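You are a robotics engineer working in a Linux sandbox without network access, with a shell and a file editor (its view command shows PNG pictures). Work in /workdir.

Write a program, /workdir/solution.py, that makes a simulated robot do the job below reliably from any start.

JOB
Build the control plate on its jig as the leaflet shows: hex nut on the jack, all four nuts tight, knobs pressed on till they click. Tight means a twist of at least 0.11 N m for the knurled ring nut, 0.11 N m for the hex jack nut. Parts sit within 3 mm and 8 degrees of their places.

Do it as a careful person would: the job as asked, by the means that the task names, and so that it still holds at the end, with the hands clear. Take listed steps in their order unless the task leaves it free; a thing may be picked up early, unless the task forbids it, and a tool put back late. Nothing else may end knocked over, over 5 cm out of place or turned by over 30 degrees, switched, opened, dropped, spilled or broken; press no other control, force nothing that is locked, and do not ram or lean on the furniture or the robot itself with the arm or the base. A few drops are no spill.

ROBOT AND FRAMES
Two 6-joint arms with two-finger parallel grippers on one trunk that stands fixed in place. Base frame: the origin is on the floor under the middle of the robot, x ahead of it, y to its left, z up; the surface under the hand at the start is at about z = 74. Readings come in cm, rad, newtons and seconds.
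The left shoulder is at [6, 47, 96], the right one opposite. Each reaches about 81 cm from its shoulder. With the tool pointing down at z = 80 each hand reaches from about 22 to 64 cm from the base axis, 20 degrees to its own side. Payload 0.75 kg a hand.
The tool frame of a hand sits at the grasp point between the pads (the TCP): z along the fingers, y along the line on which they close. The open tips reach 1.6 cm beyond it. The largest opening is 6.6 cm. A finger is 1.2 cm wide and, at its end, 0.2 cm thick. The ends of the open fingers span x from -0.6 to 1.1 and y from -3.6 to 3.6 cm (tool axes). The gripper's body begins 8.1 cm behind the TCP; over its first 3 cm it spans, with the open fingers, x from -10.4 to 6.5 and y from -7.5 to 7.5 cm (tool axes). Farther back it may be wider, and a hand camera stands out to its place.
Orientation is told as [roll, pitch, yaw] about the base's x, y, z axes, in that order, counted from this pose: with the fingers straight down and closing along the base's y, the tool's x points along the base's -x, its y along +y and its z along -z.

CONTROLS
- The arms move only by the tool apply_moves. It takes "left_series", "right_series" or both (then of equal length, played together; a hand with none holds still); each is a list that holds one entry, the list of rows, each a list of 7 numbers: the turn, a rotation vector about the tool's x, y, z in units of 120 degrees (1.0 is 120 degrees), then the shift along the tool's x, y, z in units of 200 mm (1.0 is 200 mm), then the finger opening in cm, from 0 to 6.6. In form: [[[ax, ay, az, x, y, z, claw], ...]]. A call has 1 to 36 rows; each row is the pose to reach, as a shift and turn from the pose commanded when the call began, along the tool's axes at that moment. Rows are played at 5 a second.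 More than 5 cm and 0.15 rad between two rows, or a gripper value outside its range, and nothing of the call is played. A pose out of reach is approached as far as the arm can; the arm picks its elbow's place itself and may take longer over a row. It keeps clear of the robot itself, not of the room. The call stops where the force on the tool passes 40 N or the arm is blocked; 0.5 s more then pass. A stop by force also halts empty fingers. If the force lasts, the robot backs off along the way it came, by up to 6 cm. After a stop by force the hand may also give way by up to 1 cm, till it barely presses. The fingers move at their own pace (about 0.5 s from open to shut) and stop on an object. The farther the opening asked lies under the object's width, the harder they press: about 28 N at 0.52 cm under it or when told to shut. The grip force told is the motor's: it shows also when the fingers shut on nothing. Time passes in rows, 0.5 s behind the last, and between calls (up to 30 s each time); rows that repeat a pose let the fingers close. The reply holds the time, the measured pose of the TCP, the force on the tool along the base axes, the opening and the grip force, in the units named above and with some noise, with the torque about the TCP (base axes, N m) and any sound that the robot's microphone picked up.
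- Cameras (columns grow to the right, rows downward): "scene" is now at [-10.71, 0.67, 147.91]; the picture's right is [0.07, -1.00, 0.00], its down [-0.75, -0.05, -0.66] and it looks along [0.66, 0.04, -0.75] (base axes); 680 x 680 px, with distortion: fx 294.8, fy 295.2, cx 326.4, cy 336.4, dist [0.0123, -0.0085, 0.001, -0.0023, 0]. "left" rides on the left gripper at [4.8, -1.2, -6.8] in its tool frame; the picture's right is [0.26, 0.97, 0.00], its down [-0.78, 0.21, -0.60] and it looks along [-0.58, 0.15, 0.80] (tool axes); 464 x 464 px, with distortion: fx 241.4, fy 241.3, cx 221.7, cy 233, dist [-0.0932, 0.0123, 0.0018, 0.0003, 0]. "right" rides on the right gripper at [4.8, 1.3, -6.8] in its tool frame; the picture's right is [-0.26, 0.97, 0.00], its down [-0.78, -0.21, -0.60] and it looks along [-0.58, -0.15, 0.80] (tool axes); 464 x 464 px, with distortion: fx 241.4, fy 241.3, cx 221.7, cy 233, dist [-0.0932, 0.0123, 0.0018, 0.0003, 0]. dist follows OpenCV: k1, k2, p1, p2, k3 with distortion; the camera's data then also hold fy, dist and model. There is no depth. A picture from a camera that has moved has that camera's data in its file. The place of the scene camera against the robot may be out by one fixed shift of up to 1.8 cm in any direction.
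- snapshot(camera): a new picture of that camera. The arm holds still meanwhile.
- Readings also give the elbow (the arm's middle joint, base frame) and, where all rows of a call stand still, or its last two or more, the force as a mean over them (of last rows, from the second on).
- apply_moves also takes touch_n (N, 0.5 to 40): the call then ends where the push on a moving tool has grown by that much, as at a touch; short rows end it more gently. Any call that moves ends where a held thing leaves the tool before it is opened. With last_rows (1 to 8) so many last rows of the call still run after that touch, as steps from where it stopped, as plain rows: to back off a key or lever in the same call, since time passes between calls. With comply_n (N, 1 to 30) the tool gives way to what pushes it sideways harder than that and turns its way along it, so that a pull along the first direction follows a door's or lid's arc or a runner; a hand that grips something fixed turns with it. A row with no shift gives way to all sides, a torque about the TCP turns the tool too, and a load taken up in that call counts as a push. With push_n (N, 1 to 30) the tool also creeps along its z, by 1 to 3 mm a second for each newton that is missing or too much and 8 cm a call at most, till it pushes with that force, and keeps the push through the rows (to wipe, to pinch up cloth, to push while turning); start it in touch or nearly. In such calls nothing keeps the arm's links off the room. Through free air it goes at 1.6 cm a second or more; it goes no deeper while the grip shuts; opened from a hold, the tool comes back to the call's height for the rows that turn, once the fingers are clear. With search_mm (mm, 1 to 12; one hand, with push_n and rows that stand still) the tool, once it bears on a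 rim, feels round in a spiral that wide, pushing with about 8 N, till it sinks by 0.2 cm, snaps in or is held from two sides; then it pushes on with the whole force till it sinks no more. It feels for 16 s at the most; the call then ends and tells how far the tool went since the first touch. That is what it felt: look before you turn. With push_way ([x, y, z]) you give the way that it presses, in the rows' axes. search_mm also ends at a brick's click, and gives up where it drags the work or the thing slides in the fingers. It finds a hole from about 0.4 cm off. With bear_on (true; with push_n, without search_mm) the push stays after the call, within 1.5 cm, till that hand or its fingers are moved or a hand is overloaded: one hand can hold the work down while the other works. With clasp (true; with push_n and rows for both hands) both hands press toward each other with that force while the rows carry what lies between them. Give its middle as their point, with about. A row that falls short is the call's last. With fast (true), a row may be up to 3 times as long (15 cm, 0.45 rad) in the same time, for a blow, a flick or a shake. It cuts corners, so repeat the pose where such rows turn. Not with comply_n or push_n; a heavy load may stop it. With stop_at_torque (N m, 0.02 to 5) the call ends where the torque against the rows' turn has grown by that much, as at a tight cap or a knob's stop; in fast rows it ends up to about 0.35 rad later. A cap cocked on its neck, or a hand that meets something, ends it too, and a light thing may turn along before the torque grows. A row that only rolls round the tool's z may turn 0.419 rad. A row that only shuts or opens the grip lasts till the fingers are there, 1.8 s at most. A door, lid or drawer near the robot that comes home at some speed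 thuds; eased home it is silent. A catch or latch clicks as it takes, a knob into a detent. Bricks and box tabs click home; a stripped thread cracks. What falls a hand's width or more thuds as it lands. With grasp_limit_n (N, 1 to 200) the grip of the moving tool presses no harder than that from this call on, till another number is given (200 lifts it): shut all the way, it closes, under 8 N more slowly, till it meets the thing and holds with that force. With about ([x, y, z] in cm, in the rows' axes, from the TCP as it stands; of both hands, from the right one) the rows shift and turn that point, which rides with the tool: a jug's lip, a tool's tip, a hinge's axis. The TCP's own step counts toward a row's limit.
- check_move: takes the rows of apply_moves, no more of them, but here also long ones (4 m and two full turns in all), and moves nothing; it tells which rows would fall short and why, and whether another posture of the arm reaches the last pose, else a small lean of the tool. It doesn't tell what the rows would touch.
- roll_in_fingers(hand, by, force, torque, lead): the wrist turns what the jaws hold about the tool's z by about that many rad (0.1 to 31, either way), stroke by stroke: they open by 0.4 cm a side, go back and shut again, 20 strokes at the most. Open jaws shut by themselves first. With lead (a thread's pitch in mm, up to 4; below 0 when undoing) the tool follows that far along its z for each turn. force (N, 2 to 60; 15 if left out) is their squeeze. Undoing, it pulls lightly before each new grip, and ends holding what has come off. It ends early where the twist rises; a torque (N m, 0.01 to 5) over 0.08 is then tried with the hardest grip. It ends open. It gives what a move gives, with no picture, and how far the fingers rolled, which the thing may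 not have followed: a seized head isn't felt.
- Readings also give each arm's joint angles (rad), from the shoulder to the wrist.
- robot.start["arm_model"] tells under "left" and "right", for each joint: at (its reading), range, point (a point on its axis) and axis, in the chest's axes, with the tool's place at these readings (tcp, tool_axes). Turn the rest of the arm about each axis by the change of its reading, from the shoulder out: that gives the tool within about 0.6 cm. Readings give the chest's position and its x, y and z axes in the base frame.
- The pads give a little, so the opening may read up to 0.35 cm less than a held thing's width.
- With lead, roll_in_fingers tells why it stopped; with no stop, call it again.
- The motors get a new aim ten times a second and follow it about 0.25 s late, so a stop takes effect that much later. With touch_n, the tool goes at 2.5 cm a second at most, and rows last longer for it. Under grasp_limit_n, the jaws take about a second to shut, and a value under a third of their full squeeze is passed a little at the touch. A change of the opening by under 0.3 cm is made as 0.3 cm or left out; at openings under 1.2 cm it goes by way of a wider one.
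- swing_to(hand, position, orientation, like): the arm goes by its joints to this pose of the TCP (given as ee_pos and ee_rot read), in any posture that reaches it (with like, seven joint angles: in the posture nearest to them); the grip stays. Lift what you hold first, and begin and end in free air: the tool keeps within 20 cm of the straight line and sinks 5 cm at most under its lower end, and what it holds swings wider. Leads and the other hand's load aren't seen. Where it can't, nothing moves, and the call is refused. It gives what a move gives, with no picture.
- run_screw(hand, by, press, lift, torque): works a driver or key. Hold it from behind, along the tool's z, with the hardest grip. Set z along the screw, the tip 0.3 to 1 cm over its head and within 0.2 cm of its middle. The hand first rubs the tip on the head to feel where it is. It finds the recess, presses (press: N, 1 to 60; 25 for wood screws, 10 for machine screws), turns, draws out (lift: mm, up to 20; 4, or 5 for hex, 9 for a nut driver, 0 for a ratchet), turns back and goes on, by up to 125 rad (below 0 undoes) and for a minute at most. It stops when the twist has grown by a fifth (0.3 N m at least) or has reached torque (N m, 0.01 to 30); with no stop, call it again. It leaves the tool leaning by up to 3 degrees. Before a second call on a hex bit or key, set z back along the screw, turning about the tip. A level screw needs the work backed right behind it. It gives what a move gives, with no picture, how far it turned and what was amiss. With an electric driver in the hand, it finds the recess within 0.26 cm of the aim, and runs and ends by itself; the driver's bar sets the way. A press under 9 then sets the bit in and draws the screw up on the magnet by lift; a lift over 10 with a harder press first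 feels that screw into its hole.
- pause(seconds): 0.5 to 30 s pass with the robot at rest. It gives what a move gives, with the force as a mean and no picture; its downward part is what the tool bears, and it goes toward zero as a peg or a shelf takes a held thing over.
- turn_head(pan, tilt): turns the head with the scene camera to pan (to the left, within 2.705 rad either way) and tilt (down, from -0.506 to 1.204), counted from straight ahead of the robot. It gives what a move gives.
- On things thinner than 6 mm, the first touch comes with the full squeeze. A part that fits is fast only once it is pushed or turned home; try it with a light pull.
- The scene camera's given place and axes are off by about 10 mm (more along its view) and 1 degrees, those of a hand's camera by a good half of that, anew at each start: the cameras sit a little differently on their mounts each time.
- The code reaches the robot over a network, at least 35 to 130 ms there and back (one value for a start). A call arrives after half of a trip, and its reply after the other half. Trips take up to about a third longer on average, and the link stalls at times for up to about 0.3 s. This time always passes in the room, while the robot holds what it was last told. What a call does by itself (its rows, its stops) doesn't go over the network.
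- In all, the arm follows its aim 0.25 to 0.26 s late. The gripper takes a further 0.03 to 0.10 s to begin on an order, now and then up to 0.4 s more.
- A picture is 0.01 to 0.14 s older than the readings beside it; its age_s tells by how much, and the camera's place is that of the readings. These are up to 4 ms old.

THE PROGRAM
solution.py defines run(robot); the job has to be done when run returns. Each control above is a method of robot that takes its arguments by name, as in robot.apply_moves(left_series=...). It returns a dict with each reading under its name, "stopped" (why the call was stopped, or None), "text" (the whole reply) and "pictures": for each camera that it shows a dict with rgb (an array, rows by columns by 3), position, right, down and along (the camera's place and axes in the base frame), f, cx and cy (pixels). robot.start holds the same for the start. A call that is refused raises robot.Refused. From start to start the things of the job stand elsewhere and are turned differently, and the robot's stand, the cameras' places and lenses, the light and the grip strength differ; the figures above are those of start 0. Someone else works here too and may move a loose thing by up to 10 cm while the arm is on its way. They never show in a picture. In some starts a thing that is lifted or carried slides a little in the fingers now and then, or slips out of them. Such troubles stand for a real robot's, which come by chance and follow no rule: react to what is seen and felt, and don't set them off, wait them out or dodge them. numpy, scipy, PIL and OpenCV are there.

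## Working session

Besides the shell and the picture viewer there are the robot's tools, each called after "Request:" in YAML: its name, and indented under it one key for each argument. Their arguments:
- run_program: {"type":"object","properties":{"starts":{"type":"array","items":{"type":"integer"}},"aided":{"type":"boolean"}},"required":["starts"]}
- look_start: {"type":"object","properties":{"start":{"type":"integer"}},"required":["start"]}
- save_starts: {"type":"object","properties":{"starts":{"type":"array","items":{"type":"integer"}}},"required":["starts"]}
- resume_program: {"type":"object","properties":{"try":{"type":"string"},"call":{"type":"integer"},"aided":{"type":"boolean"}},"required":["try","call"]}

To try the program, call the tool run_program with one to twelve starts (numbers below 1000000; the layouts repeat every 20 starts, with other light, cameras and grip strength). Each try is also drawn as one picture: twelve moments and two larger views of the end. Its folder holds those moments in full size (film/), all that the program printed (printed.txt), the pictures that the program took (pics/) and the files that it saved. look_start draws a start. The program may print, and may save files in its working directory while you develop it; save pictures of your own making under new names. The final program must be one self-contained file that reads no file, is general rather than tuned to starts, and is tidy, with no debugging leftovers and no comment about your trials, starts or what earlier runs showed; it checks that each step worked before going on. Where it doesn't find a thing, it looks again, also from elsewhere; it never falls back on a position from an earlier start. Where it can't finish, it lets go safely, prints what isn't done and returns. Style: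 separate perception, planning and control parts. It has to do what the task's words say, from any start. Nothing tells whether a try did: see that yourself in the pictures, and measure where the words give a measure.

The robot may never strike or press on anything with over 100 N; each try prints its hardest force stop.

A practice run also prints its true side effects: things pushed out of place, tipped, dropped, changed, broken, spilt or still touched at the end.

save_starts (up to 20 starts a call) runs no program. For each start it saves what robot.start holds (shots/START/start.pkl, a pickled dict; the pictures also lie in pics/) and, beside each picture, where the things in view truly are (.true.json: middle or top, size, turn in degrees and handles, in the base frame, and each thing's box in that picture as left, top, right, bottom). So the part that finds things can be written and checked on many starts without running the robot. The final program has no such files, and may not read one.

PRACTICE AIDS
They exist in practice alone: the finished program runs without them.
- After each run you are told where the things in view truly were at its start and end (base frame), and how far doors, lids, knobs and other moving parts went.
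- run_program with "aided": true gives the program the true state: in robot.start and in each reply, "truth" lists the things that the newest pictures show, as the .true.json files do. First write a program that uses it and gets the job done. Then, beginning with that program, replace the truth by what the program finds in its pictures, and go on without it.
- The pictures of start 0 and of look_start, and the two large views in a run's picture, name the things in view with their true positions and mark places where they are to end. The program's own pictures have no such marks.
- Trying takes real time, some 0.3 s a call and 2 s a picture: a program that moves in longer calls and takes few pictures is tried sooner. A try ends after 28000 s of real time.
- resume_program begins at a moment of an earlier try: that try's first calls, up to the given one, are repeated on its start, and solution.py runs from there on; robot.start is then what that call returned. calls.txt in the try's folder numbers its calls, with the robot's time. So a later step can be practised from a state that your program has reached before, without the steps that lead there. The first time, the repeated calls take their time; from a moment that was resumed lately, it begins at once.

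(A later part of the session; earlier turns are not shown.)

Request:
run_program:
  starts: [242,243,244,245,246,247,248,249,250,251,252,253]

```text
start 242: the program ran to its end; ended at 1979 s after 1500 calls; force stops 0; side effects: none; picture: runs/058_start242/film.png
truly, at the start (base frame, cm): control pot middle [49.0, 22.1, 75.6], turned 107.0 degrees; control pot middle [39.0, 5.6, 75.6], turned -137.0 degrees; control pot middle [48.6, 15.2, 75.6], turned 93.0 degrees; jack socket middle [42.3, 20.8, 75.5], turned -101.0 degrees; bare control plate middle [62.0, -5.0, 75.8], turned -90.0 degrees; brass washer middle [47.8, -22.1, 75.1], turned 89.0 degrees; brass washer middle [52.2, -22.0, 75.2], turned 95.0 degrees; brass washer middle [56.3, -22.6, 74.6], turned 78.0 degrees; brass washer middle [59.9, -22.6, 74.6], turned 85.0 degrees; knurled ring nut middle [47.4, -26.5, 75.8], turned 90.0 degrees; knurled ring nut middle [51.8, -26.5, 75.8], turned 90.0 degrees; knurled ring nut middle [56.2, -26.5, 75.8], turned 90.0 degrees; hex jack nut middle [60.6, -26.5, 75.8], turned 90.0 degrees; cream dome knob middle [35.1, 12.0, 74.9], turned -56.0 degrees; cream dome knob middle [60.6, 7.8, 74.9], turned -137.0 degrees; cream dome knob middle [58.7, 17.0, 74.9], turned 167.0 degrees
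truly, at the end (base frame, cm): control pot middle [49.4, -7.1, 77.4], turned -90.0 degrees; control pot middle [49.4, 1.3, 77.4], turned -90.0 degrees; control pot middle [49.4, -2.9, 77.4], turned -90.0 degrees; jack socket middle [50.0, -11.3, 76.3], turned -91.0 degrees; bare control plate middle [50.0, -5.0, 77.1], turned -90.0 degrees; brass washer middle [50.0, 1.3, 77.3], turned -164.0 degrees; brass washer middle [50.0, -2.9, 77.3], turned 41.0 degrees; brass washer middle [50.0, -7.1, 77.3], turned -57.0 degrees; knurled ring nut middle [50.0, -7.1, 77.6], turned 87.0 degrees; knurled ring nut middle [50.0, 1.3, 77.6], turned 56.0 degrees; knurled ring nut middle [50.0, -2.9, 77.6], turned 68.0 degrees; hex jack nut middle [50.0, -11.3, 77.6], turned -88.0 degrees; cream dome knob middle [50.0, 1.3, 78.9], turned -59.0 degrees; cream dome knob middle [50.0, -7.1, 78.9], turned -135.0 degrees; cream dome knob middle [50.0, -2.9, 78.9], turned 137.0 degrees; red pickup middle [38.5, 32.5, 75.0], turned -87.0 degrees
truly, parts that move: white box left front ear turns from 90 (shut) to 0 (open) degrees: -0 at the start, -0 to -0 on the way, -0 at the end; white box inner wall turns from 90 (shut) to 0 (open) degrees: 0 at the start, 0 to 0 on the way, 0 at the end
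Going on after a mishap: the arm was stopped.
Going on after a mishap: the arm was stopped.
The control plate is built.

start 243: the program ran to its end; ended at 1457 s after 1071 calls; force stops 0; side effects: none; picture: runs/058_start243/film.png
truly, at the start (base frame, cm): control pot middle [58.0, 23.4, 75.6], turned 89.0 degrees; control pot middle [56.3, 13.0, 75.6], turned -98.0 degrees; control pot middle [45.7, 26.8, 75.6], turned 8.0 degrees; jack socket middle [52.1, -7.0, 75.5], turned 33.0 degrees; bare control plate middle [57.0, 0.0, 75.8], turned -90.0 degrees; brass washer middle [42.4, -15.9, 75.7], turned 90.0 degrees; brass washer middle [47.0, -17.8, 74.6], turned 93.0 degrees; brass washer middle [51.5, -18.1, 74.6], turned 96.0 degrees; brass washer middle [55.6, -15.9, 75.7], turned 90.0 degrees; knurled ring nut middle [42.4, -21.5, 75.8], turned 90.0 degrees; knurled ring nut middle [46.8, -21.5, 75.8], turned 90.0 degrees; knurled ring nut middle [51.2, -21.5, 75.8], turned 90.0 degrees; hex jack nut middle [55.6, -21.5, 75.8], turned 90.0 degrees; cream dome knob middle [59.6, 31.2, 74.9], turned -120.0 degrees; cream dome knob middle [37.0, 13.0, 74.9], turned -109.0 degrees; cream dome knob middle [51.8, 1.5, 74.9], turned -2.0 degrees
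truly, at the end (base frame, cm): control pot middle [44.3, 2.1, 77.4], turned -93.0 degrees; control pot middle [44.4, -2.1, 77.4], turned -92.0 degrees; control pot middle [44.3, 6.3, 77.4], turned -92.0 degrees; jack socket middle [45.0, -6.3, 76.3], turned 88.0 degrees; bare control plate middle [45.0, 0.0, 77.1], turned -90.0 degrees; brass washer middle [44.9, 6.3, 77.3], turned -68.0 degrees; brass washer middle [44.9, -6.3, 77.3], turned 151.0 degrees; brass washer middle [45.0, -2.1, 77.3], turned -125.0 degrees; brass washer middle [44.9, 2.1, 77.3], turned 57.0 degrees; knurled ring nut middle [45.0, -2.1, 77.6], turned 74.0 degrees; hex jack nut middle [45.0, -6.3, 77.6], turned -83.0 degrees; cream dome knob middle [45.0, 2.1, 78.9], turned -129.0 degrees; cream dome knob middle [45.0, 6.3, 78.9], turned -105.0 degrees; cream dome knob middle [45.0, -2.1, 78.9], turned 1.0 degrees; red pickup middle [33.5, 37.5, 75.0], turned -87.0 degrees; yellow lead middle [38.5, -37.5, 74.2]
The control plate is built.

start 244: the program ran to its end; ended at 1830 s after 1375 calls; force stops 0; side effects: none; picture: runs/058_start244/film.png
truly, at the start (base frame, cm): control pot middle [37.5, -11.0, 75.6], turned 40.0 degrees; control pot middle [64.1, 12.7, 75.6], turned -87.0 degrees; control pot middle [50.7, 7.6, 75.6], turned -147.0 degrees; jack socket middle [45.9, 6.2, 75.5], turned 2.0 degrees; bare control plate middle [62.0, -10.0, 75.8], turned -90.0 degrees; brass washer middle [47.4, -25.9, 75.7], turned 90.0 degrees; brass washer middle [51.8, -25.9, 75.7], turned 90.0 degrees; knurled ring nut middle [47.4, -31.5, 75.8], turned 90.0 degrees; knurled ring nut middle [51.8, -31.5, 75.8], turned 90.0 degrees; knurled ring nut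 middle [56.2, -31.5, 75.8], turned 90.0 degrees; hex jack nut middle [60.6, -31.5, 75.8], turned 90.0 degrees; cream dome knob middle [55.6, 10.5, 74.9], turned 35.0 degrees; cream dome knob middle [52.7, 20.4, 74.9], turned -172.0 degrees; cream dome knob middle [63.5, 8.9, 74.9], turned -92.0 degrees; yellow lead middle [43.5, -47.5, 74.2]; yellow plug middle [54.4, -45.1, 74.5], turned -90.0 degrees
truly, at the end (base frame, cm): control pot middle [49.4, -12.1, 77.4], turned -91.0 degrees; jack socket middle [50.0, -16.3, 76.3], turned -91.0 degrees; bare control plate middle [50.0, -10.0, 77.1], turned -90.0 degrees; hex jack nut middle [50.0, -16.3, 77.6], turned -72.0 degrees; cream dome knob middle [50.0, -3.7, 78.9], turned 20.0 degrees; cream dome knob middle [50.0, -7.9, 78.9], turned -178.0 degrees; cream dome knob middle [50.0, -12.1, 78.9], turned -135.0 degrees; red pickup middle [38.5, 27.5, 75.0], turned -87.0 degrees; white box left front ear middle [38.9, 44.6, 74.1], turned to -0.0 degrees (shut 90.0, open 0.0); yellow lead middle [43.5, -47.5, 74.2]; blue pickup middle [46.5, 27.5, 75.0], turned -94.0 degrees; white box left side middle [38.9, 54.8, 74.1], turned to 0.0 degrees (shut 90.0, open 0.0); white box inner wall middle [50.0, 39.3, 74.1], turned to 0.0 degrees (shut 90.0, open 0.0); white box wall top middle [50.0, 42.0, 74.1], turned to -0.0 degrees (shut 90.0, open 0.0); white box front wall middle [50.0, 44.8, 74.1], turned to -0.0 degrees (shut 90.0, open 0.0); pick tin middle [55.0, 28.5, 74.9], turned -90.0 degrees
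truly, parts that move: white box left front ear turns from 90 (shut) to 0 (open) degrees: -0 at the start, -0 to -0 on the way, -0 at the end; white box left side turns from 90 (shut) to 0 (open) degrees: 0 at the start, 0 to 0 on the way, 0 at the end; white box inner wall turns from 90 (shut) to 0 (open) degrees: 0 at the start, 0 to 0 on the way, 0 at the end; white box wall top turns from 90 (shut) to 0 (open) degrees: -0 at the start, -0 to -0 on the way, -0 at the end; white box front wall turns from 90 (shut) to 0 (open) degrees: -0 at the start, -0 to -0 on the way, -0 at the end
Going on after a mishap: the fingers did not get down round the pot.
The control plate is built.

start 245: the program ran to its end; ended at 1488 s after 1094 calls; force stops 0; side effects: none; picture: runs/058_start245/film.png
truly, at the start (base frame, cm): control pot middle [43.0, 10.6, 75.6], turned -76.0 degrees; control pot middle [45.6, -11.7, 75.6], turned 96.0 degrees; control pot middle [48.0, 3.9, 75.6], turned -167.0 degrees; jack socket middle [46.8, -16.7, 75.5], turned 35.0 degrees; bare control plate middle [52.0, -10.0, 75.8], turned -90.0 degrees; brass washer middle [37.4, -25.9, 75.7], turned 90.0 degrees; brass washer middle [41.8, -25.9, 75.7], turned 90.0 degrees; brass washer middle [46.2, -25.9, 75.7], turned 90.0 degrees; brass washer middle [50.6, -25.9, 75.7], turned 90.0 degrees; knurled ring nut middle [37.4, -31.5, 75.8], turned 90.0 degrees; knurled ring nut middle [41.8, -31.5, 75.8], turned 90.0 degrees; knurled ring nut middle [46.2, -31.5, 75.8], turned 90.0 degrees; hex jack nut middle [50.6, -31.5, 75.8], turned 90.0 degrees; cream dome knob middle [44.4, 18.9, 74.9], turned 32.0 degrees; cream dome knob middle [32.0, -7.0, 74.9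], turned 24.0 degrees; cream dome knob middle [47.2, -5.8, 74.9], turned -28.0 degrees
truly, at the end (base frame, cm): control pot middle [39.3, -7.9, 77.4], turned -92.0 degrees; control pot middle [39.3, -3.7, 77.4], turned -91.0 degrees; control pot middle [39.3, -12.1, 77.4], turned -93.0 degrees; bare control plate middle [40.0, -10.0, 77.1], turned -90.0 degrees; brass washer middle [40.0, -3.7, 77.3], turned 112.0 degrees; brass washer middle [40.0, -7.9, 77.3], turned 87.0 degrees; knurled ring nut middle [40.0, -3.7, 77.6], turned 75.0 degrees; knurled ring nut middle [40.0, -7.9, 77.6], turned 78.0 degrees; knurled ring nut middle [40.0, -12.1, 77.6], turned 79.0 degrees; hex jack nut middle [40.0, -16.3, 77.6], turned -90.0 degrees; cream dome knob middle [40.0, -12.1, 78.9], turned 30.0 degrees; cream dome knob middle [40.0, -3.7, 78.9], turned 25.0 degrees; cream dome knob middle [40.0, -7.9, 78.9], turned -34.0 degrees; red pickup middle [28.5, 27.5, 75.0], turned -87.0 degrees; white box left front ear middle [28.9, 44.6, 74.1], turned to -0.0 degrees (shut 90.0, open 0.0); blue pickup middle [36.5, 27.5, 75.0], turned -94.0 degrees
truly, parts that move: white box left front ear turns from 90 (shut) to 0 (open) degrees: -0 at the start, -0 to -0 on the way, -0 at the end; white box inner wall turns from 90 (shut) to 0 (open) degrees: 0 at the start, 0 to 0 on the way, 0 at the end; white box wall top turns from 90 (shut) to 0 (open) degrees: -0 at the start, -0 to -0 on the way, -0 at the end; white box front wall turns from 90 (shut) to 0 (open) degrees: -0 at the start, -0 to -0 on the way, -0 at the end; white box left side turns from 90 (shut) to 0 (open) degrees: 0 at the start, 0 to 0 on the way, 0 at the end
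The control plate is built.

start 246: the program ran to its end; ended at 1636 s after 1189 calls; force stops 0; side effects: none; picture: runs/058_start246/film.png
truly, at the start (base frame, cm): control pot middle [31.7, 24.4, 75.6], turned -170.0 degrees; control pot middle [33.5, 10.1, 75.6], turned -15.0 degrees; control pot middle [33.7, 33.5, 75.6], turned -82.0 degrees; jack socket middle [28.9, 12.9, 75.5], turned 168.0 degrees; bare control plate middle [57.0, 10.0, 75.8], turned -90.0 degrees; brass washer middle [42.2, -7.8, 74.6], turned 91.0 degrees; brass washer middle [47.6, -7.5, 74.6], turned 84.0 degrees; brass washer middle [51.2, -5.9, 75.7], turned 90.0 degrees; brass washer middle [55.6, -7.1, 75.2], turned 111.0 degrees; knurled ring nut middle [42.4, -11.5, 75.8], turned 90.0 degrees; knurled ring nut middle [46.8, -11.5, 75.8], turned 90.0 degrees; knurled ring nut middle [51.2, -11.5, 75.8], turned 90.0 degrees; hex jack nut middle [55.6, -11.5, 75.8], turned 90.0 degrees; cream dome knob middle [51.4, 29.2, 74.9], turned 65.0 degrees; cream dome knob middle [55.4, 41.3, 74.9], turned 134.0 degrees; cream dome knob middle [36.8, 17.6, 74.9], turned -152.0 degrees
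truly, at the end (base frame, cm): control pot middle [44.3, 12.1, 77.4], turned -92.0 degrees; control pot middle [44.3, 7.9, 77.4], turned -92.0 degrees; control pot middle [44.4, 16.3, 77.4], turned -92.0 degrees; jack socket middle [45.0, 3.7, 76.3], turned 89.0 degrees; bare control plate middle [45.0, 10.0, 77.1], turned -90.0 degrees; brass washer middle [45.0, 16.4, 77.3], turned 161.0 degrees; brass washer middle [44.9, 12.1, 77.3], turned 71.0 degrees; brass washer middle [45.0, 7.9, 77.3], turned 120.0 degrees; brass washer middle [45.0, 3.7, 77.3], turned -149.0 degrees; knurled ring nut middle [45.0, 16.3, 77.6], turned 71.0 degrees; hex jack nut middle [45.0, 3.7, 77.6], turned -86.0 degrees; cream dome knob middle [45.0, 12.1, 78.9], turned 53.0 degrees; cream dome knob middle [45.0, 16.3, 78.9], turned 131.0 degrees; cream dome knob middle [45.0, 7.9, 78.9], turned -147.0 degrees; red pickup middle [33.5, 47.5, 75.0], turned -87.0 degrees; blue lead middle [38.5, -39.0, 74.2]
Going on after a mishap: the pot is no longer where it was.
Going on after a mishap: the arm was stopped.
Going on after a mishap: the arm was stopped.
The control plate is built.

start 247: the program ran to its end; ended at 1584 s after 1129 calls; force stops 0; side effects: none; picture: runs/058_start247/film.png
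truly, at the start (base frame, cm): control pot middle [46.7, 29.7, 75.6], turned 108.0 degrees; control pot middle [25.2, 3.6, 75.6], turned -125.0 degrees; control pot middle [34.4, 19.5, 75.6], turned -157.0 degrees; jack socket middle [53.9, -6.4, 75.5], turned 50.0 degrees; bare control plate middle [52.0, 5.0, 75.8], turned -90.0 degrees; brass washer middle [37.1, -12.7, 74.6], turned 100.0 degrees; brass washer middle [41.8, -10.9, 75.7], turned 90.0 degrees; brass washer middle [46.3, -12.9, 74.6], turned 99.0 degrees; brass washer middle [50.8, -12.8, 74.6], turned 86.0 degrees; knurled ring nut middle [37.4, -16.5, 75.8], turned 90.0 degrees; knurled ring nut middle [41.8, -16.5, 75.8], turned 90.0 degrees; knurled ring nut middle [46.2, -16.5, 75.8], turned 90.0 degrees; hex jack nut middle [50.6, -16.5, 75.8], turned 90.0 degrees; cream dome knob middle [45.3, 20.6, 74.9], turned -91.0 degrees; cream dome knob middle [45.0, -3.4, 74.9], turned -111.0 degrees; cream dome knob middle [25.7, 31.1, 74.9], turned 62.0 degrees
truly, at the end (base frame, cm): control pot middle [39.3, 2.9, 77.4], turned -91.0 degrees; control pot middle [39.3, 11.3, 77.4], turned -92.0 degrees; control pot middle [39.3, 7.1, 77.4], turned -91.0 degrees; jack socket middle [40.0, -1.3, 76.3], turned 89.0 degrees; bare control plate middle [40.0, 5.0, 77.1], turned -90.0 degrees; brass washer middle [39.9, 7.1, 77.3], turned 23.0 degrees; brass washer middle [40.0, 11.3, 77.3], turned 63.0 degrees; brass washer middle [40.0, 2.9, 77.3], turned 50.0 degrees; brass washer middle [40.0, -1.3, 77.3], turned 36.0 degrees; knurled ring nut middle [40.0, 11.3, 77.6], turned 71.0 degrees; hex jack nut middle [40.0, -1.3, 77.6], turned -73.0 degrees; cream dome knob middle [40.0, 11.3,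 78.9], turned -92.0 degrees; cream dome knob middle [40.0, 2.9, 78.9], turned -65.0 degrees; cream dome knob middle [40.0, 7.1, 78.9], turned 63.0 degrees; red pickup middle [28.5, 42.5, 75.0], turned -87.0 degrees; yellow lead middle [33.5, -32.5, 74.2]
The control plate is built.

start 248: the program ran to its end; ended at 1582 s after 1109 calls; force stops 0; side effects: none; picture: runs/058_start248/film.png
truly, at the start (base frame, cm): control pot middle [43.6, 20.6, 75.6], turned 143.0 degrees; control pot middle [52.9, 25.5, 75.6], turned 137.0 degrees; control pot middle [31.5, -0.1, 75.6], turned -11.0 degrees; jack socket middle [52.2, -9.6, 75.5], turned -145.0 degrees; bare control plate middle [57.0, 0.0, 75.8], turned -90.0 degrees; brass washer middle [42.4, -15.9, 75.7], turned 90.0 degrees; brass washer middle [46.8, -15.9, 75.7], turned 90.0 degrees; brass washer middle [51.2, -15.9, 75.7], turned 90.0 degrees; brass washer middle [54.9, -17.5, 74.6], turned 87.0 degrees; knurled ring nut middle [42.4, -21.5, 75.8], turned 90.0 degrees; knurled ring nut middle [46.8, -21.5, 75.8], turned 90.0 degrees; knurled ring nut middle [51.2, -21.5, 75.8], turned 90.0 degrees; hex jack nut middle [55.6, -21.5, 75.8], turned 90.0 degrees; cream dome knob middle [33.4, 10.0, 74.9], turned 61.0 degrees; cream dome knob middle [36.3, 25.3, 74.9], turned 176.0 degrees; cream dome knob middle [52.0, 14.4, 74.9], turned 95.0 degrees
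truly, at the end (base frame, cm): control pot middle [44.3, 6.3, 77.4], turned -92.0 degrees; control pot middle [44.3, 2.1, 77.4], turned -92.0 degrees; control pot middle [44.4, -2.1, 77.4], turned -91.0 degrees; jack socket middle [45.0, -6.3, 76.3], turned -90.0 degrees; bare control plate middle [45.0, 0.0, 77.1], turned -90.0 degrees; brass washer middle [44.9, 6.3, 77.3], turned -71.0 degrees; brass washer middle [44.9, -2.1, 77.3], turned -160.0 degrees; brass washer middle [45.0, 2.0, 77.3], turned 7.0 degrees; brass washer middle [45.0, -6.3, 77.3], turned 59.0 degrees; knurled ring nut middle [45.0, -2.1, 77.6], turned 83.0 degrees; hex jack nut middle [45.0, -6.3, 77.6], turned -29.0 degrees; cream dome knob middle [45.0, 6.3, 78.9], turned 60.0 degrees; cream dome knob middle [45.0, -2.1, 78.9], turned 179.0 degrees; cream dome knob middle [45.0, 2.1, 78.9], turned 80.0 degrees; red pickup middle [33.5, 37.5, 75.0], turned -87.0 degrees; yellow lead middle [38.5, -37.5, 74.2]
truly, parts that move: white box left front ear turns from 90 (shut) to 0 (open) degrees: -0 at the start, -0 to -0 on the way, -0 at the end
Going on after a mishap: the pot is no longer where it was.
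The control plate is built.

start 249: the program ran to its end; ended at 2854 s after 1684 calls; force stops 0; side effects: none; picture: runs/058_start249/film.png
truly, at the start (base frame, cm): control pot middle [33.0, -4.5, 75.6], turned 22.0 degrees; control pot middle [29.9, 13.0, 75.6], turned -64.0 degrees; control pot middle [48.9, 35.2, 75.6], turned 138.0 degrees; jack socket middle [62.0, 6.4, 75.5], turned -33.0 degrees; bare control plate middle [57.0, 5.0, 75.8], turned -90.0 degrees; brass washer middle [42.4, -10.9, 75.7], turned 90.0 degrees; brass washer middle [47.4, -12.5, 74.6], turned 100.0 degrees; brass washer middle [51.2, -10.9, 75.7], turned 90.0 degrees; brass washer middle [55.5, -12.9, 74.6], turned 88.0 degrees; knurled ring nut middle [42.4, -16.5, 75.8], turned 90.0 degrees; knurled ring nut middle [46.8, -16.5, 75.8], turned 90.0 degrees; knurled ring nut middle [51.2, -16.5, 75.8], turned 90.0 degrees; hex jack nut middle [55.6, -16.5, 75.8], turned 90.0 degrees; cream dome knob middle [37.2, 19.9, 74.9], turned 35.0 degrees; cream dome knob middle [37.7, 3.3, 74.9], turned 139.0 degrees; cream dome knob middle [53.1, 26.3, 74.9], turned 29.0 degrees
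truly, at the end (base frame, cm): control pot middle [44.4, 7.1, 77.4], turned -92.0 degrees; control pot middle [44.4, 11.3, 77.4], turned -91.0 degrees; control pot middle [44.4, 2.9, 77.4], turned -90.0 degrees; jack socket middle [45.0, -1.3, 76.3], turned 90.0 degrees; bare control plate middle [45.0, 4.9, 77.1], turned -91.0 degrees; brass washer middle [44.9, -1.3, 77.3], turned 46.0 degrees; brass washer middle [45.1, 7.0, 77.3], turned -21.0 degrees; brass washer middle [45.0, 2.9, 77.3], turned 39.0 degrees; knurled ring nut middle [42.4, -16.5, 75.8], turned 90.0 degrees; knurled ring nut middle [45.0, 7.1, 77.6], turned 71.0 degrees; knurled ring nut middle [51.2, -16.5, 75.8], turned 90.0 degrees; hex jack nut middle [55.6, -16.5, 75.8], turned 90.0 degrees; cream dome knob middle [37.2, 19.9, 74.9], turned 35.0 degrees; cream dome knob middle [37.7, 3.3, 74.9], turned 139.0 degrees; cream dome knob middle [53.1, 26.3, 74.9], turned 29.0 degrees; red pickup middle [33.5, 42.5, 75.0], turned -87.0 degrees
Going on after a mishap: the washer is no longer where it was.
Going on after a mishap: the arm was stopped.
Going on after a mishap: the arm was stopped.
Going on after a mishap: the washer is no longer where it was.
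Going on after a mishap: the washer is no longer where it was.
Going on after a mishap: the washer is no longer where it was.
Going on after a mishap: the washer is no longer where it was.
Going on after a mishap: no washer is to be found.
Going on after a mishap: no washer is to be found.
Stopped: the washer keeps going wrong.
Not done: the washer on post 1 is not in place.
Not done: the ring nut on post 3 is not in place.
Not done: the ring nut on post 1 is not in place.
Not done: the hex nut on post 4 is not in place.
Not done: the knob on post 1 is not in place.
Not done: the knob on post 2 is not in place.
Not done: the knob on post 3 is not in place.

start 250: the program ran to its end; ended at 1551 s after 1168 calls; force stops 0; side effects: none; picture: runs/058_start250/film.png
truly, at the start (base frame, cm): control pot middle [32.8, -8.3, 75.6], turned 84.0 degrees; control pot middle [41.7, 28.1, 75.6], turned 20.0 degrees; control pot middle [31.3, 16.9, 75.6], turned -82.0 degrees; jack socket middle [37.6, 9.4, 75.5], turned -31.0 degrees; bare control plate middle [57.0, 10.0, 75.8], turned -90.0 degrees; brass washer middle [42.4, -6.0, 75.7], turned 91.0 degrees; brass washer middle [46.8, -5.9, 75.7], turned 90.0 degrees; brass washer middle [51.2, -5.9, 75.7], turned 90.0 degrees; brass washer middle [55.9, -7.4, 74.6], turned 92.0 degrees; knurled ring nut middle [42.4, -11.5, 75.8], turned 90.0 degrees; knurled ring nut middle [46.8, -11.5, 75.8], turned 90.0 degrees; knurled ring nut middle [51.2, -11.5, 75.8], turned 90.0 degrees; hex jack nut middle [55.6, -11.5, 75.8], turned 90.0 degrees; cream dome knob middle [51.0, 18.0, 74.9], turned -151.0 degrees; cream dome knob middle [51.0, 25.5, 74.9], turned -108.0 degrees; cream dome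 knob middle [54.3, 29.6, 74.9], turned -92.0 degrees
truly, at the end (base frame, cm): control pot middle [44.3, 7.9, 77.4], turned -91.0 degrees; control pot middle [44.3, 12.1, 77.4], turned -92.0 degrees; control pot middle [44.3, 16.3, 77.4], turned -91.0 degrees; jack socket middle [45.0, 3.7, 76.3], turned -91.0 degrees; bare control plate middle [44.9, 10.0, 77.1], turned -90.0 degrees; brass washer middle [45.0, 16.3, 77.3], turned 96.0 degrees; brass washer middle [45.0, 12.1, 77.3], turned 90.0 degrees; brass washer middle [44.9, 7.9, 77.3], turned 139.0 degrees; brass washer middle [45.0, 3.7, 77.3], turned 99.0 degrees; knurled ring nut middle [45.0, 16.3, 77.6], turned 72.0 degrees; hex jack nut middle [45.0, 3.7, 77.6], turned -65.0 degrees; cream dome knob middle [45.0, 16.3, 78.9], turned -151.0 degrees; cream dome knob middle [45.0, 7.9, 78.9], turned -105.0 degrees; cream dome knob middle [45.0, 12.1, 78.9], turned -112.0 degrees; red pickup middle [33.5, 47.5, 75.0], turned -87.0 degrees; blue lead middle [38.5, -39.0, 74.2]
Going on after a mishap: the ring nut is no longer where it was.
The control plate is built.

start 251: the program ran to its end; ended at 1523 s after 1087 calls; force stops 0; side effects: none; picture: runs/058_start251/film.png
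truly, at the start (base frame, cm): control pot middle [31.0, 9.4, 75.6], turned 172.0 degrees; control pot middle [32.2, -7.0, 75.6], turned -114.0 degrees; control pot middle [26.3, -8.2, 75.6], turned -40.0 degrees; jack socket middle [55.7, -23.7, 75.5], turned -148.0 degrees; bare control plate middle [52.0, -10.0, 75.8], turned -90.0 degrees; brass washer middle [37.4, -25.9, 75.7], turned 90.0 degrees; brass washer middle [41.8, -25.9, 75.7], turned 90.0 degrees; brass washer middle [46.2, -25.9, 75.7], turned 90.0 degrees; brass washer middle [50.2, -27.3, 74.6], turned 81.0 degrees; knurled ring nut middle [37.4, -31.5, 75.8], turned 90.0 degrees; knurled ring nut middle [41.8, -31.5, 75.8], turned 90.0 degrees; knurled ring nut middle [46.2, -31.5, 75.8], turned 90.0 degrees; hex jack nut middle [50.6, -31.5, 75.8], turned 90.0 degrees; cream dome knob middle [49.9, 12.4, 74.9], turned -112.0 degrees; cream dome knob middle [25.2, 11.2, 74.9], turned 136.0 degrees; cream dome knob middle [28.0, 15.8, 74.9], turned -97.0 degrees
truly, at the end (base frame, cm): control pot middle [39.4, -12.1, 77.4], turned -92.0 degrees; control pot middle [39.3, -3.7, 77.4], turned -93.0 degrees; control pot middle [39.3, -7.9, 77.4], turned -92.0 degrees; bare control plate middle [40.0, -10.0, 77.1], turned -90.0 degrees; brass washer middle [39.9, -3.7, 77.3], turned 54.0 degrees; brass washer middle [39.9, -7.9, 77.3], turned 58.0 degrees; brass washer middle [40.0, -12.2, 77.3], turned 70.0 degrees; knurled ring nut middle [40.0, -3.7, 77.6], turned 70.0 degrees; knurled ring nut middle [40.0, -7.9, 77.6], turned 54.0 degrees; knurled ring nut middle [40.0, -12.1, 77.6], turned 76.0 degrees; hex jack nut middle [40.0, -16.3, 77.6], turned -106.0 degrees; cream dome knob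 middle [40.0, -12.1, 78.9], turned -115.0 degrees; cream dome knob middle [40.0, -7.9, 78.9], turned 136.0 degrees; cream dome knob middle [40.0, -3.7, 78.9], turned -94.0 degrees; red pickup middle [28.5, 27.5, 75.0], turned -87.0 degrees; white box left front ear middle [28.9, 44.6, 74.1], turned to -0.0 degrees (shut 90.0, open 0.0)
truly, parts that move: white box left front ear turns from 90 (shut) to 0 (open) degrees: -0 at the start, -0 to -0 on the way, -0 at the end
The control plate is built.

start 252: the program ran to its end; ended at 1455 s after 1054 calls; force stops 0; side effects: none; picture: runs/058_start252/film.png
truly, at the start (base frame, cm): control pot middle [30.5, -1.4, 75.6], turned 99.0 degrees; control pot middle [25.1, -7.3, 75.6], turned -85.0 degrees; control pot middle [51.4, 21.9, 75.6], turned -19.0 degrees; jack socket middle [40.4, 19.1, 75.5], turned -23.0 degrees; bare control plate middle [52.0, 0.0, 75.8], turned -90.0 degrees; brass washer middle [37.4, -15.9, 75.7], turned 90.0 degrees; brass washer middle [41.8, -15.9, 75.7], turned 90.0 degrees; brass washer middle [46.1, -17.6, 74.6], turned 91.0 degrees; brass washer middle [50.7, -18.2, 74.6], turned 89.0 degrees; knurled ring nut middle [37.4, -21.5, 75.8], turned 90.0 degrees; knurled ring nut middle [41.8, -21.5, 75.8], turned 90.0 degrees; knurled ring nut middle [46.2, -21.5, 75.8], turned 90.0 degrees; hex jack nut middle [50.6, -21.5, 75.8], turned 90.0 degrees; cream dome knob middle [30.8, 23.7, 74.9], turned -116.0 degrees; cream dome knob middle [44.6, 23.3, 74.9], turned -19.0 degrees; cream dome knob middle [29.2, 6.3, 74.9], turned 116.0 degrees
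truly, at the end (base frame, cm): control pot middle [39.3, 2.1, 77.4], turned -92.0 degrees; control pot middle [39.3, -2.1, 77.4], turned -91.0 degrees; control pot middle [39.3, 6.3, 77.4], turned -92.0 degrees; jack socket middle [40.0, -6.3, 76.3], turned -91.0 degrees; bare control plate middle [39.9, 0.0, 77.1], turned -90.0 degrees; brass washer middle [40.0, 2.1, 77.3], turned 87.0 degrees; brass washer middle [40.0, -6.3, 77.3], turned 87.0 degrees; brass washer middle [39.9, -2.1, 77.3], turned 96.0 degrees; knurled ring nut middle [40.0, -2.1, 77.6], turned 78.0 degrees; hex jack nut middle [40.0, -6.3, 77.6], turned -79.0 degrees; cream dome knob middle [40.0, 6.3, 78.9], turned -121.0 degrees; cream dome knob middle [40.0, 2.1, 78.9], turned -25.0 degrees; cream dome knob middle [40.0, -2.1, 78.9], turned 120.0 degrees; red pickup middle [28.5, 37.5, 75.0], turned -87.0 degrees; yellow lead middle [33.5, -37.5, 74.2]; blue pickup middle [36.5, 37.5, 75.0], turned -94.0 degrees
truly, parts that move: white box left front ear turns from 90 (shut) to 0 (open) degrees: -0 at the start, -0 to -0 on the way, -0 at the end; white box inner wall turns from 90 (shut) to 0 (open) degrees: 0 at the start, 0 to 0 on the way, 0 at the end; white box wall top turns from 90 (shut) to 0 (open) degrees: -0 at the start, -0 to -0 on the way, -0 at the end; white box front wall turns from 90 (shut) to 0 (open) degrees: -0 at the start, -0 to -0 on the way, -0 at the end
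The control plate is built.

start 253: the program ran to its end; ended at 1522 s after 1080 calls; force stops 0; side effects: none; picture: runs/058_start253/film.png
truly, at the start (base frame, cm): control pot middle [28.1, -5.9, 75.6], turned -86.0 degrees; control pot middle [45.5, 36.0, 75.6], turned 156.0 degrees; control pot middle [34.0, 21.1, 75.6], turned 9.0 degrees; jack socket middle [27.1, 5.6, 75.5], turned 153.0 degrees; bare control plate middle [52.0, 5.0, 75.8], turned -90.0 degrees; brass washer middle [36.9, -12.4, 74.6], turned 102.0 degrees; brass washer middle [42.1, -12.6, 74.6], turned 95.0 degrees; brass washer middle [46.2, -10.9, 75.7], turned 90.0 degrees; brass washer middle [50.6, -10.9, 75.7], turned 90.0 degrees; knurled ring nut middle [37.4, -16.5, 75.8], turned 90.0 degrees; knurled ring nut middle [41.8, -16.5, 75.8], turned 90.0 degrees; knurled ring nut middle [46.2, -16.5, 75.8], turned 90.0 degrees; hex jack nut middle [50.6, -16.5, 75.8], turned 90.0 degrees; cream dome knob middle [46.0, 4.9, 74.9], turned 9.0 degrees; cream dome knob middle [26.6, 20.3, 74.9], turned -54.0 degrees; cream dome knob middle [32.8, 7.9, 74.9], turned 123.0 degrees
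truly, at the end (base frame, cm): control pot middle [39.3, 7.1, 77.4], turned -92.0 degrees; control pot middle [39.3, 2.9, 77.4], turned -92.0 degrees; control pot middle [39.4, 11.3, 77.4], turned -90.0 degrees; jack socket middle [40.0, -1.3, 76.3], turned 90.0 degrees; bare control plate middle [40.0, 4.9, 77.1], turned -90.0 degrees; brass washer middle [40.0, 2.9, 77.3], turned 92.0 degrees; brass washer middle [40.0, -1.3, 77.3], turned 82.0 degrees; brass washer middle [40.0, 11.2, 77.3], turned 81.0 degrees; knurled ring nut middle [40.0, 11.3, 77.6], turned 75.0 degrees; hex jack nut middle [40.0, -1.3, 77.6], turned -81.0 degrees; cream dome knob middle [40.0, 2.9, 78.9], turned 15.0 degrees; cream dome knob middle [40.0, 7.1, 78.9], turned -49.0 degrees; cream dome knob middle [40.0, 11.3, 78.9], turned 124.0 degrees; red pickup middle [28.5, 42.5, 75.0], turned -87.0 degrees; blue pickup middle [36.5, 42.5, 75.0], turned -94.0 degrees; yellow lead middle [33.5, -32.5, 74.2]
The control plate is built.
```

```bash
cd /workdir; ls runs/058_start249; ls runs/058_start249/pics | wc -l; ls runs/058_start249/pics | grep png | tr '\n' ' ' | cut -c1-6000; cat dev/mont.py
```

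```text
calls.txt
film
film.png
pics
printed.txt
solution.py
1080
000_left.png 000_right.png 000_scene.png 006_left.png 008_left.png 010_left.png 013_left.png 015_left.png 018_left.png 020_left.png 023_left.png 025_left.png 028_left.png 030_left.png 033_left.png 036_left.png 038_left.png 045_right.png 047_right.png 049_right.png 052_right.png 054_right.png 058_right.png 060_right.png 063_right.png 065_right.png 068_right.png 070_right.png 073_right.png 075_right.png 080_left.png 083_left.png 091_left.png 094_left.png 1000_right.png 1002_right.png 1004_right.png 1007_right.png 1009_right.png 1011_right.png 1014_right.png 1016_right.png 1018_right.png 1021_right.png 1023_right.png 1026_right.png 1029_right.png 1033_left.png 1035_left.png 1038_left.png 1040_left.png 1042_left.png 1045_left.png 1047_left.png 1049_left.png 1052_left.png 1054_left.png 1056_left.png 1059_left.png 1061_left.png 1063_left.png 1066_left.png 1068_left.png 1071_left.png 1074_left.png 1076_left.png 1078_left.png 1081_left.png 1083_left.png 1085_left.png 1088_left.png 108_left.png 1090_left.png 1092_left.png 1095_left.png 1097_left.png 1103_left.png 1105_left.png 1108_left.png 1110_left.png 1115_left.png 1117_left.png 111_left.png 1121_left.png 1123_left.png 1128_left.png 1130_left.png 1133_left.png 1135_left.png 113_left.png 1141_left.png 1143_left.png 1146_left.png 1148_left.png 1158_left.png 1160_left.png 1163_left.png 1165_left.png 1167_left.png 1170_left.png 1172_left.png 1175_left.png 1178_left.png 1180_left.png 1182_left.png 1185_left.png 1189_right.png 1191_right.png 1195_left.png 1197_left.png 1199_left.png 1201_left.png 1205_right.png 1207_right.png 1211_left.png 1213_left.png 1216_left.png 1218_left.png 1220_left.png 1223_left.png 1227_right.png 1230_right.png 1233_right.png 1235_right.png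 1237_right.png 1240_right.png 1244_left.png 1246_left.png 1249_left.png 124_left.png 1251_left.png 1253_left.png 1256_left.png 1260_right.png 1262_right.png 1265_right.png 1267_right.png 1269_right.png 1272_right.png 1274_right.png 1276_right.png 1279_right.png 1281_right.png 1283_right.png 1286_right.png 1289_right.png 128_left.png 1291_right.png 1294_right.png 1296_right.png 1298_right.png 1301_right.png 1303_right.png 1305_right.png 1308_right.png 1310_right.png 1312_right.png 1315_right.png 1319_left.png 1321_left.png 1324_left.png 1326_left.png 1328_left.png 1331_left.png 1333_left.png 1335_left.png 1338_left.png 1340_left.png 1342_left.png 1345_left.png 1347_left.png 1349_left.png 1353_left.png 1355_left.png 1357_left.png 1360_left.png 1362_left.png 1364_left.png 1367_left.png 1369_left.png 1371_left.png 1374_left.png 1376_left.png 1378_left.png 1381_left.png 1383_left.png 1385_left.png 1388_left.png 1390_left.png 1392_left.png 1395_left.png 1399_right.png 1401_right.png 1404_right.png 1406_right.png 1408_right.png 1411_right.png 1413_right.png 1415_right.png 1419_right.png 1421_right.png 1423_right.png 1426_right.png 1428_right.png 1430_right.png 1433_right.png 1435_right.png 1437_right.png 1440_right.png 1442_right.png 1444_right.png 1447_right.png 1449_right.png 1451_right.png 1454_right.png 1458_left.png 1460_left.png 1465_left.png 1467_left.png 146_left.png 1471_right.png 1473_right.png 1477_left.png 1479_left.png 1481_left.png 1483_left.png 1488_right.png 148_left.png 1490_right.png 1494_left.png 1496_left.png 1499_left.png 1501_left.png 1503_left.png 1506_left.png 1510_right.png 1512_right.png 1515_right.png 1517_right.png 1519_right.png 151_left.png 1522_right.png 1526_left.png 1528_left.png 1531_left.png 1533_left.png 1535_left.png 1538_left.png 1542_right.png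 1544_right.png 1547_right.png 1549_right.png 1551_right.png 1554_right.png 1556_right.png 1559_right.png 1562_right.png 1564_right.png 1566_right.png 1569_right.png 1571_right.png 1573_right.png 1576_right.png 1578_right.png 1580_right.png 1583_right.png 1585_right.png 1587_right.png 158_left.png 1590_right.png 1592_right.png 1594_right.png 1597_right.png 1601_left.png 1603_left.png 1606_left.png 1608_left.png 1610_left.png 1613_left.png 1615_left.png 1617_left.png 1620_left.png 1622_left.png 1624_left.png 1627_left.png 1629_left.png 162_left.png 1631_left.png 1635_left.png 1637_left.png 1639_left.png 1642_left.png 1644_left.png 1646_left.png 1649_left.png 1651_left.png 1653_left.png 1656_left.png 1658_left.png 1660_left.png 1663_left.png 1665_left.png 1667_left.png 1670_left.png 1672_left.png 1674_left.png 1677_left.png 1679_left.png 1681_left.png 1684_left.png 1688_right.png 1690_right.png 1693_right.png 1695_right.png 1697_right.png 1700_right.png 1702_right.png 1704_right.png 1707_right.png 1710_right.png 1712_right.png 1715_right.png 1717_right.png 1719_right.png 1722_right.png 1724_right.png 1726_right.png 1729_right.png 1731_right.png 1733_right.png 1736_right.png 1738_right.png 1740_right.png 1743_right.png 1747_left.png 1749_left.png 174_left.png 1754_left.png 1756_left.png 176_left.png 178_left.png 190_left.png 194_left.png 215_left.png 219_right.png 222_right.png 224_right.png 226_right.png 229_right.png 232_right.png 234_right.png 237_right.png 242_left.png 248_left.png 253_left.png 255_left.png 277_left.png 281_left.png 283_left.png 285_left.png 287_left.png 297_left.png 300_left.png 314_left.png 319_right.png 321_right.png 330_right.png 333_right.png 348_right.png 352_left.png 355_left.png 360_left.png 362_left.png 364_left.png 367_left.png 369_left.png 372_left.png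 380_left.png 383_left.png 397_left.png 401_right.png 403_right.png 410_right.png 413_right.png 424_right.png 426_right.png 428_right.png 437_right.png 446_right.png 448_right.png 450_right.png 460_right.png 467_right.png 469_right.png 471_right.png 474_right.png 477_right.png 480_right.png 488_right.png 491_right.png 510_right.png 512_right.png 514_right.png 522_right.png 525_right.png 541_right.png 543_right.png 545_right.png 551_right.png 554_right.png 565_right.png 569_left.png 591_left.png 615_left.png 636_left.png 659_left.png 667_left.png 677_left.png 681_left.png 684_left.png 686_left.png 688_left.png 691_left.png 693_left.png 695_le
import sys, cv2, numpy as np
def mont(ims, cols):
    h=max(i.shape[0] for i in ims); w=max(i.shape[1] for i in ims)
    rows=(len(ims)+cols-1)//cols
    o=np.zeros((rows*h,cols*w,3),np.uint8)
    for k,i in enumerate(ims):
        o[k//cols*h:k//cols*h+i.shape[0],k%cols*w:k%cols*w+i.shape[1]]=i
    return o
if __name__=='__main__':
    out=sys.argv[1]; cols=int(sys.argv[2]); sc=float(sys.argv[3])
    ims=[]
    for f in sys.argv[4:]:
        i=cv2.imread(f); i=cv2.resize(i,None,fx=sc,fy=sc,interpolation=cv2.INTER_CUBIC if sc>1 else cv2.INTER_AREA)
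        cv2.putText(i,f.split('/')[-1][:-4],(4,14),0,0.5,(0,255,255),1)
        ims.append(i)
    cv2.imwrite(out,mont(ims,cols))
```

View /workdir/runs/058_start249/film.png

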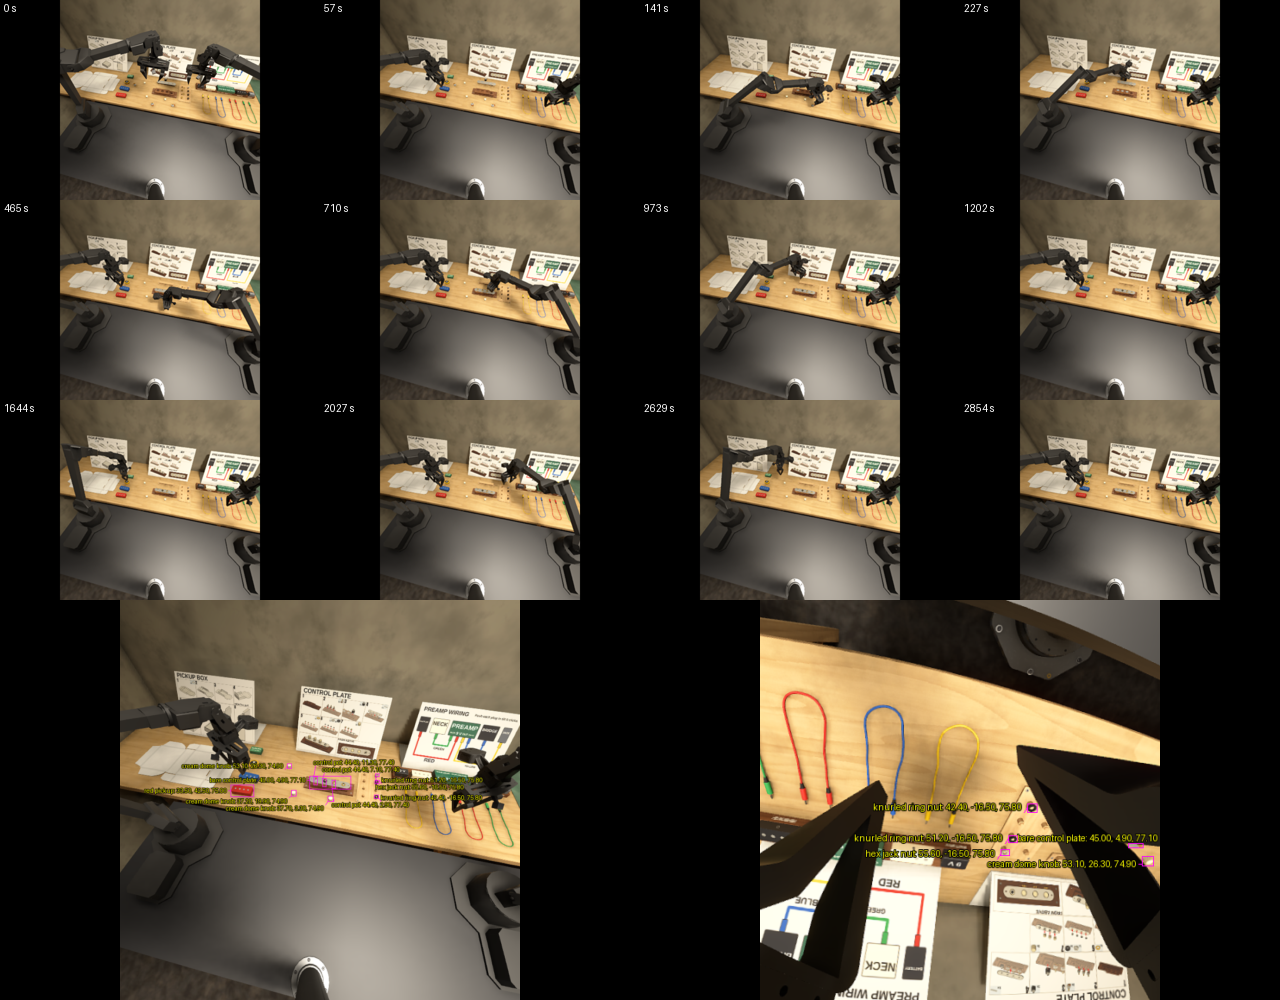

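```bash
cd /workdir; ls runs/058_start249/pics | grep png | sort -n | awk -F_ '$1>660 && $1<1190' | tr '\n' ' '; python3 dev/mont.py v/m.png 6 0.7 $(ls runs/058_start249/pics | grep png | sort -n | awk -F_ '$1>=659 && $1<760 {print "runs/058_start249/pics/"$0}' | head -30)
```

```text
667_left.png 677_left.png 681_left.png 684_left.png 686_left.png 688_left.png 691_left.png 693_left.png 695_left.png 698_left.png 702_right.png 704_right.png 708_left.png 710_left.png 713_left.png 715_left.png 719_right.png 721_right.png 725_left.png 727_left.png 730_left.png 732_left.png 734_left.png 737_left.png 742_right.png 744_right.png 747_right.png 749_right.png 751_right.png 754_right.png 758_left.png 760_left.png 763_left.png 765_left.png 767_left.png 771_left.png 775_right.png 777_right.png 780_right.png 782_right.png 784_right.png 787_right.png 789_right.png 791_right.png 794_right.png 796_right.png 799_right.png 802_right.png 804_right.png 806_right.png 809_right.png 811_right.png 813_right.png 816_right.png 818_right.png 820_right.png 823_right.png 825_right.png 827_right.png 830_right.png 835_left.png 837_left.png 840_left.png 842_left.png 844_left.png 847_left.png 849_left.png 851_left.png 854_left.png 856_left.png 858_left.png 861_left.png 863_left.png 865_left.png 868_left.png 871_left.png 873_left.png 876_left.png 878_left.png 880_left.png 883_left.png 885_left.png 887_left.png 890_left.png 892_left.png 894_left.png 897_left.png 901_right.png 903_right.png 908_left.png 910_left.png 912_left.png 914_left.png 918_right.png 920_right.png 924_left.png 926_left.png 929_left.png 931_left.png 933_left.png 936_left.png 940_right.png 942_right.png 945_right.png 948_right.png 950_right.png 953_right.png 957_left.png 959_left.png 962_left.png 964_left.png 966_left.png 969_left.png 973_right.png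 975_right.png 978_right.png 980_right.png 982_right.png 986_right.png 988_right.png 990_right.png 993_right.png 995_right.png 997_right.png 1000_right.png 1002_right.png 1004_right.png 1007_right.png 1009_right.png 1011_right.png 1014_right.png 1016_right.png 1018_right.png 1021_right.png 1023_right.png 1026_right.png 1029_right.png 1033_left.png 1035_left.png 1038_left.png 1040_left.png 1042_left.png 1045_left.png 1047_left.png 1049_left.png 1052_left.png 1054_left.png 1056_left.png 1059_left.png 1061_left.png 1063_left.png 1066_left.png 1068_left.png 1071_left.png 1074_left.png 1076_left.png 1078_left.png 1081_left.png 1083_left.png 1085_left.png 1088_left.png 1090_left.png 1092_left.png 1095_left.png 1097_left.png 1103_left.png 1105_left.png 1108_left.png 1110_left.png 1115_left.png 1117_left.png 1121_left.png 1123_left.png 1128_left.png 1130_left.png 1133_left.png 1135_left.png 1141_left.png 1143_left.png 1146_left.png 1148_left.png 1158_left.png 1160_left.png 1163_left.png 1165_left.png 1167_left.png 1170_left.png 1172_left.png 1175_left.png 1178_left.png 1180_left.png 1182_left.png 1185_left.png 1189_right.png 
```

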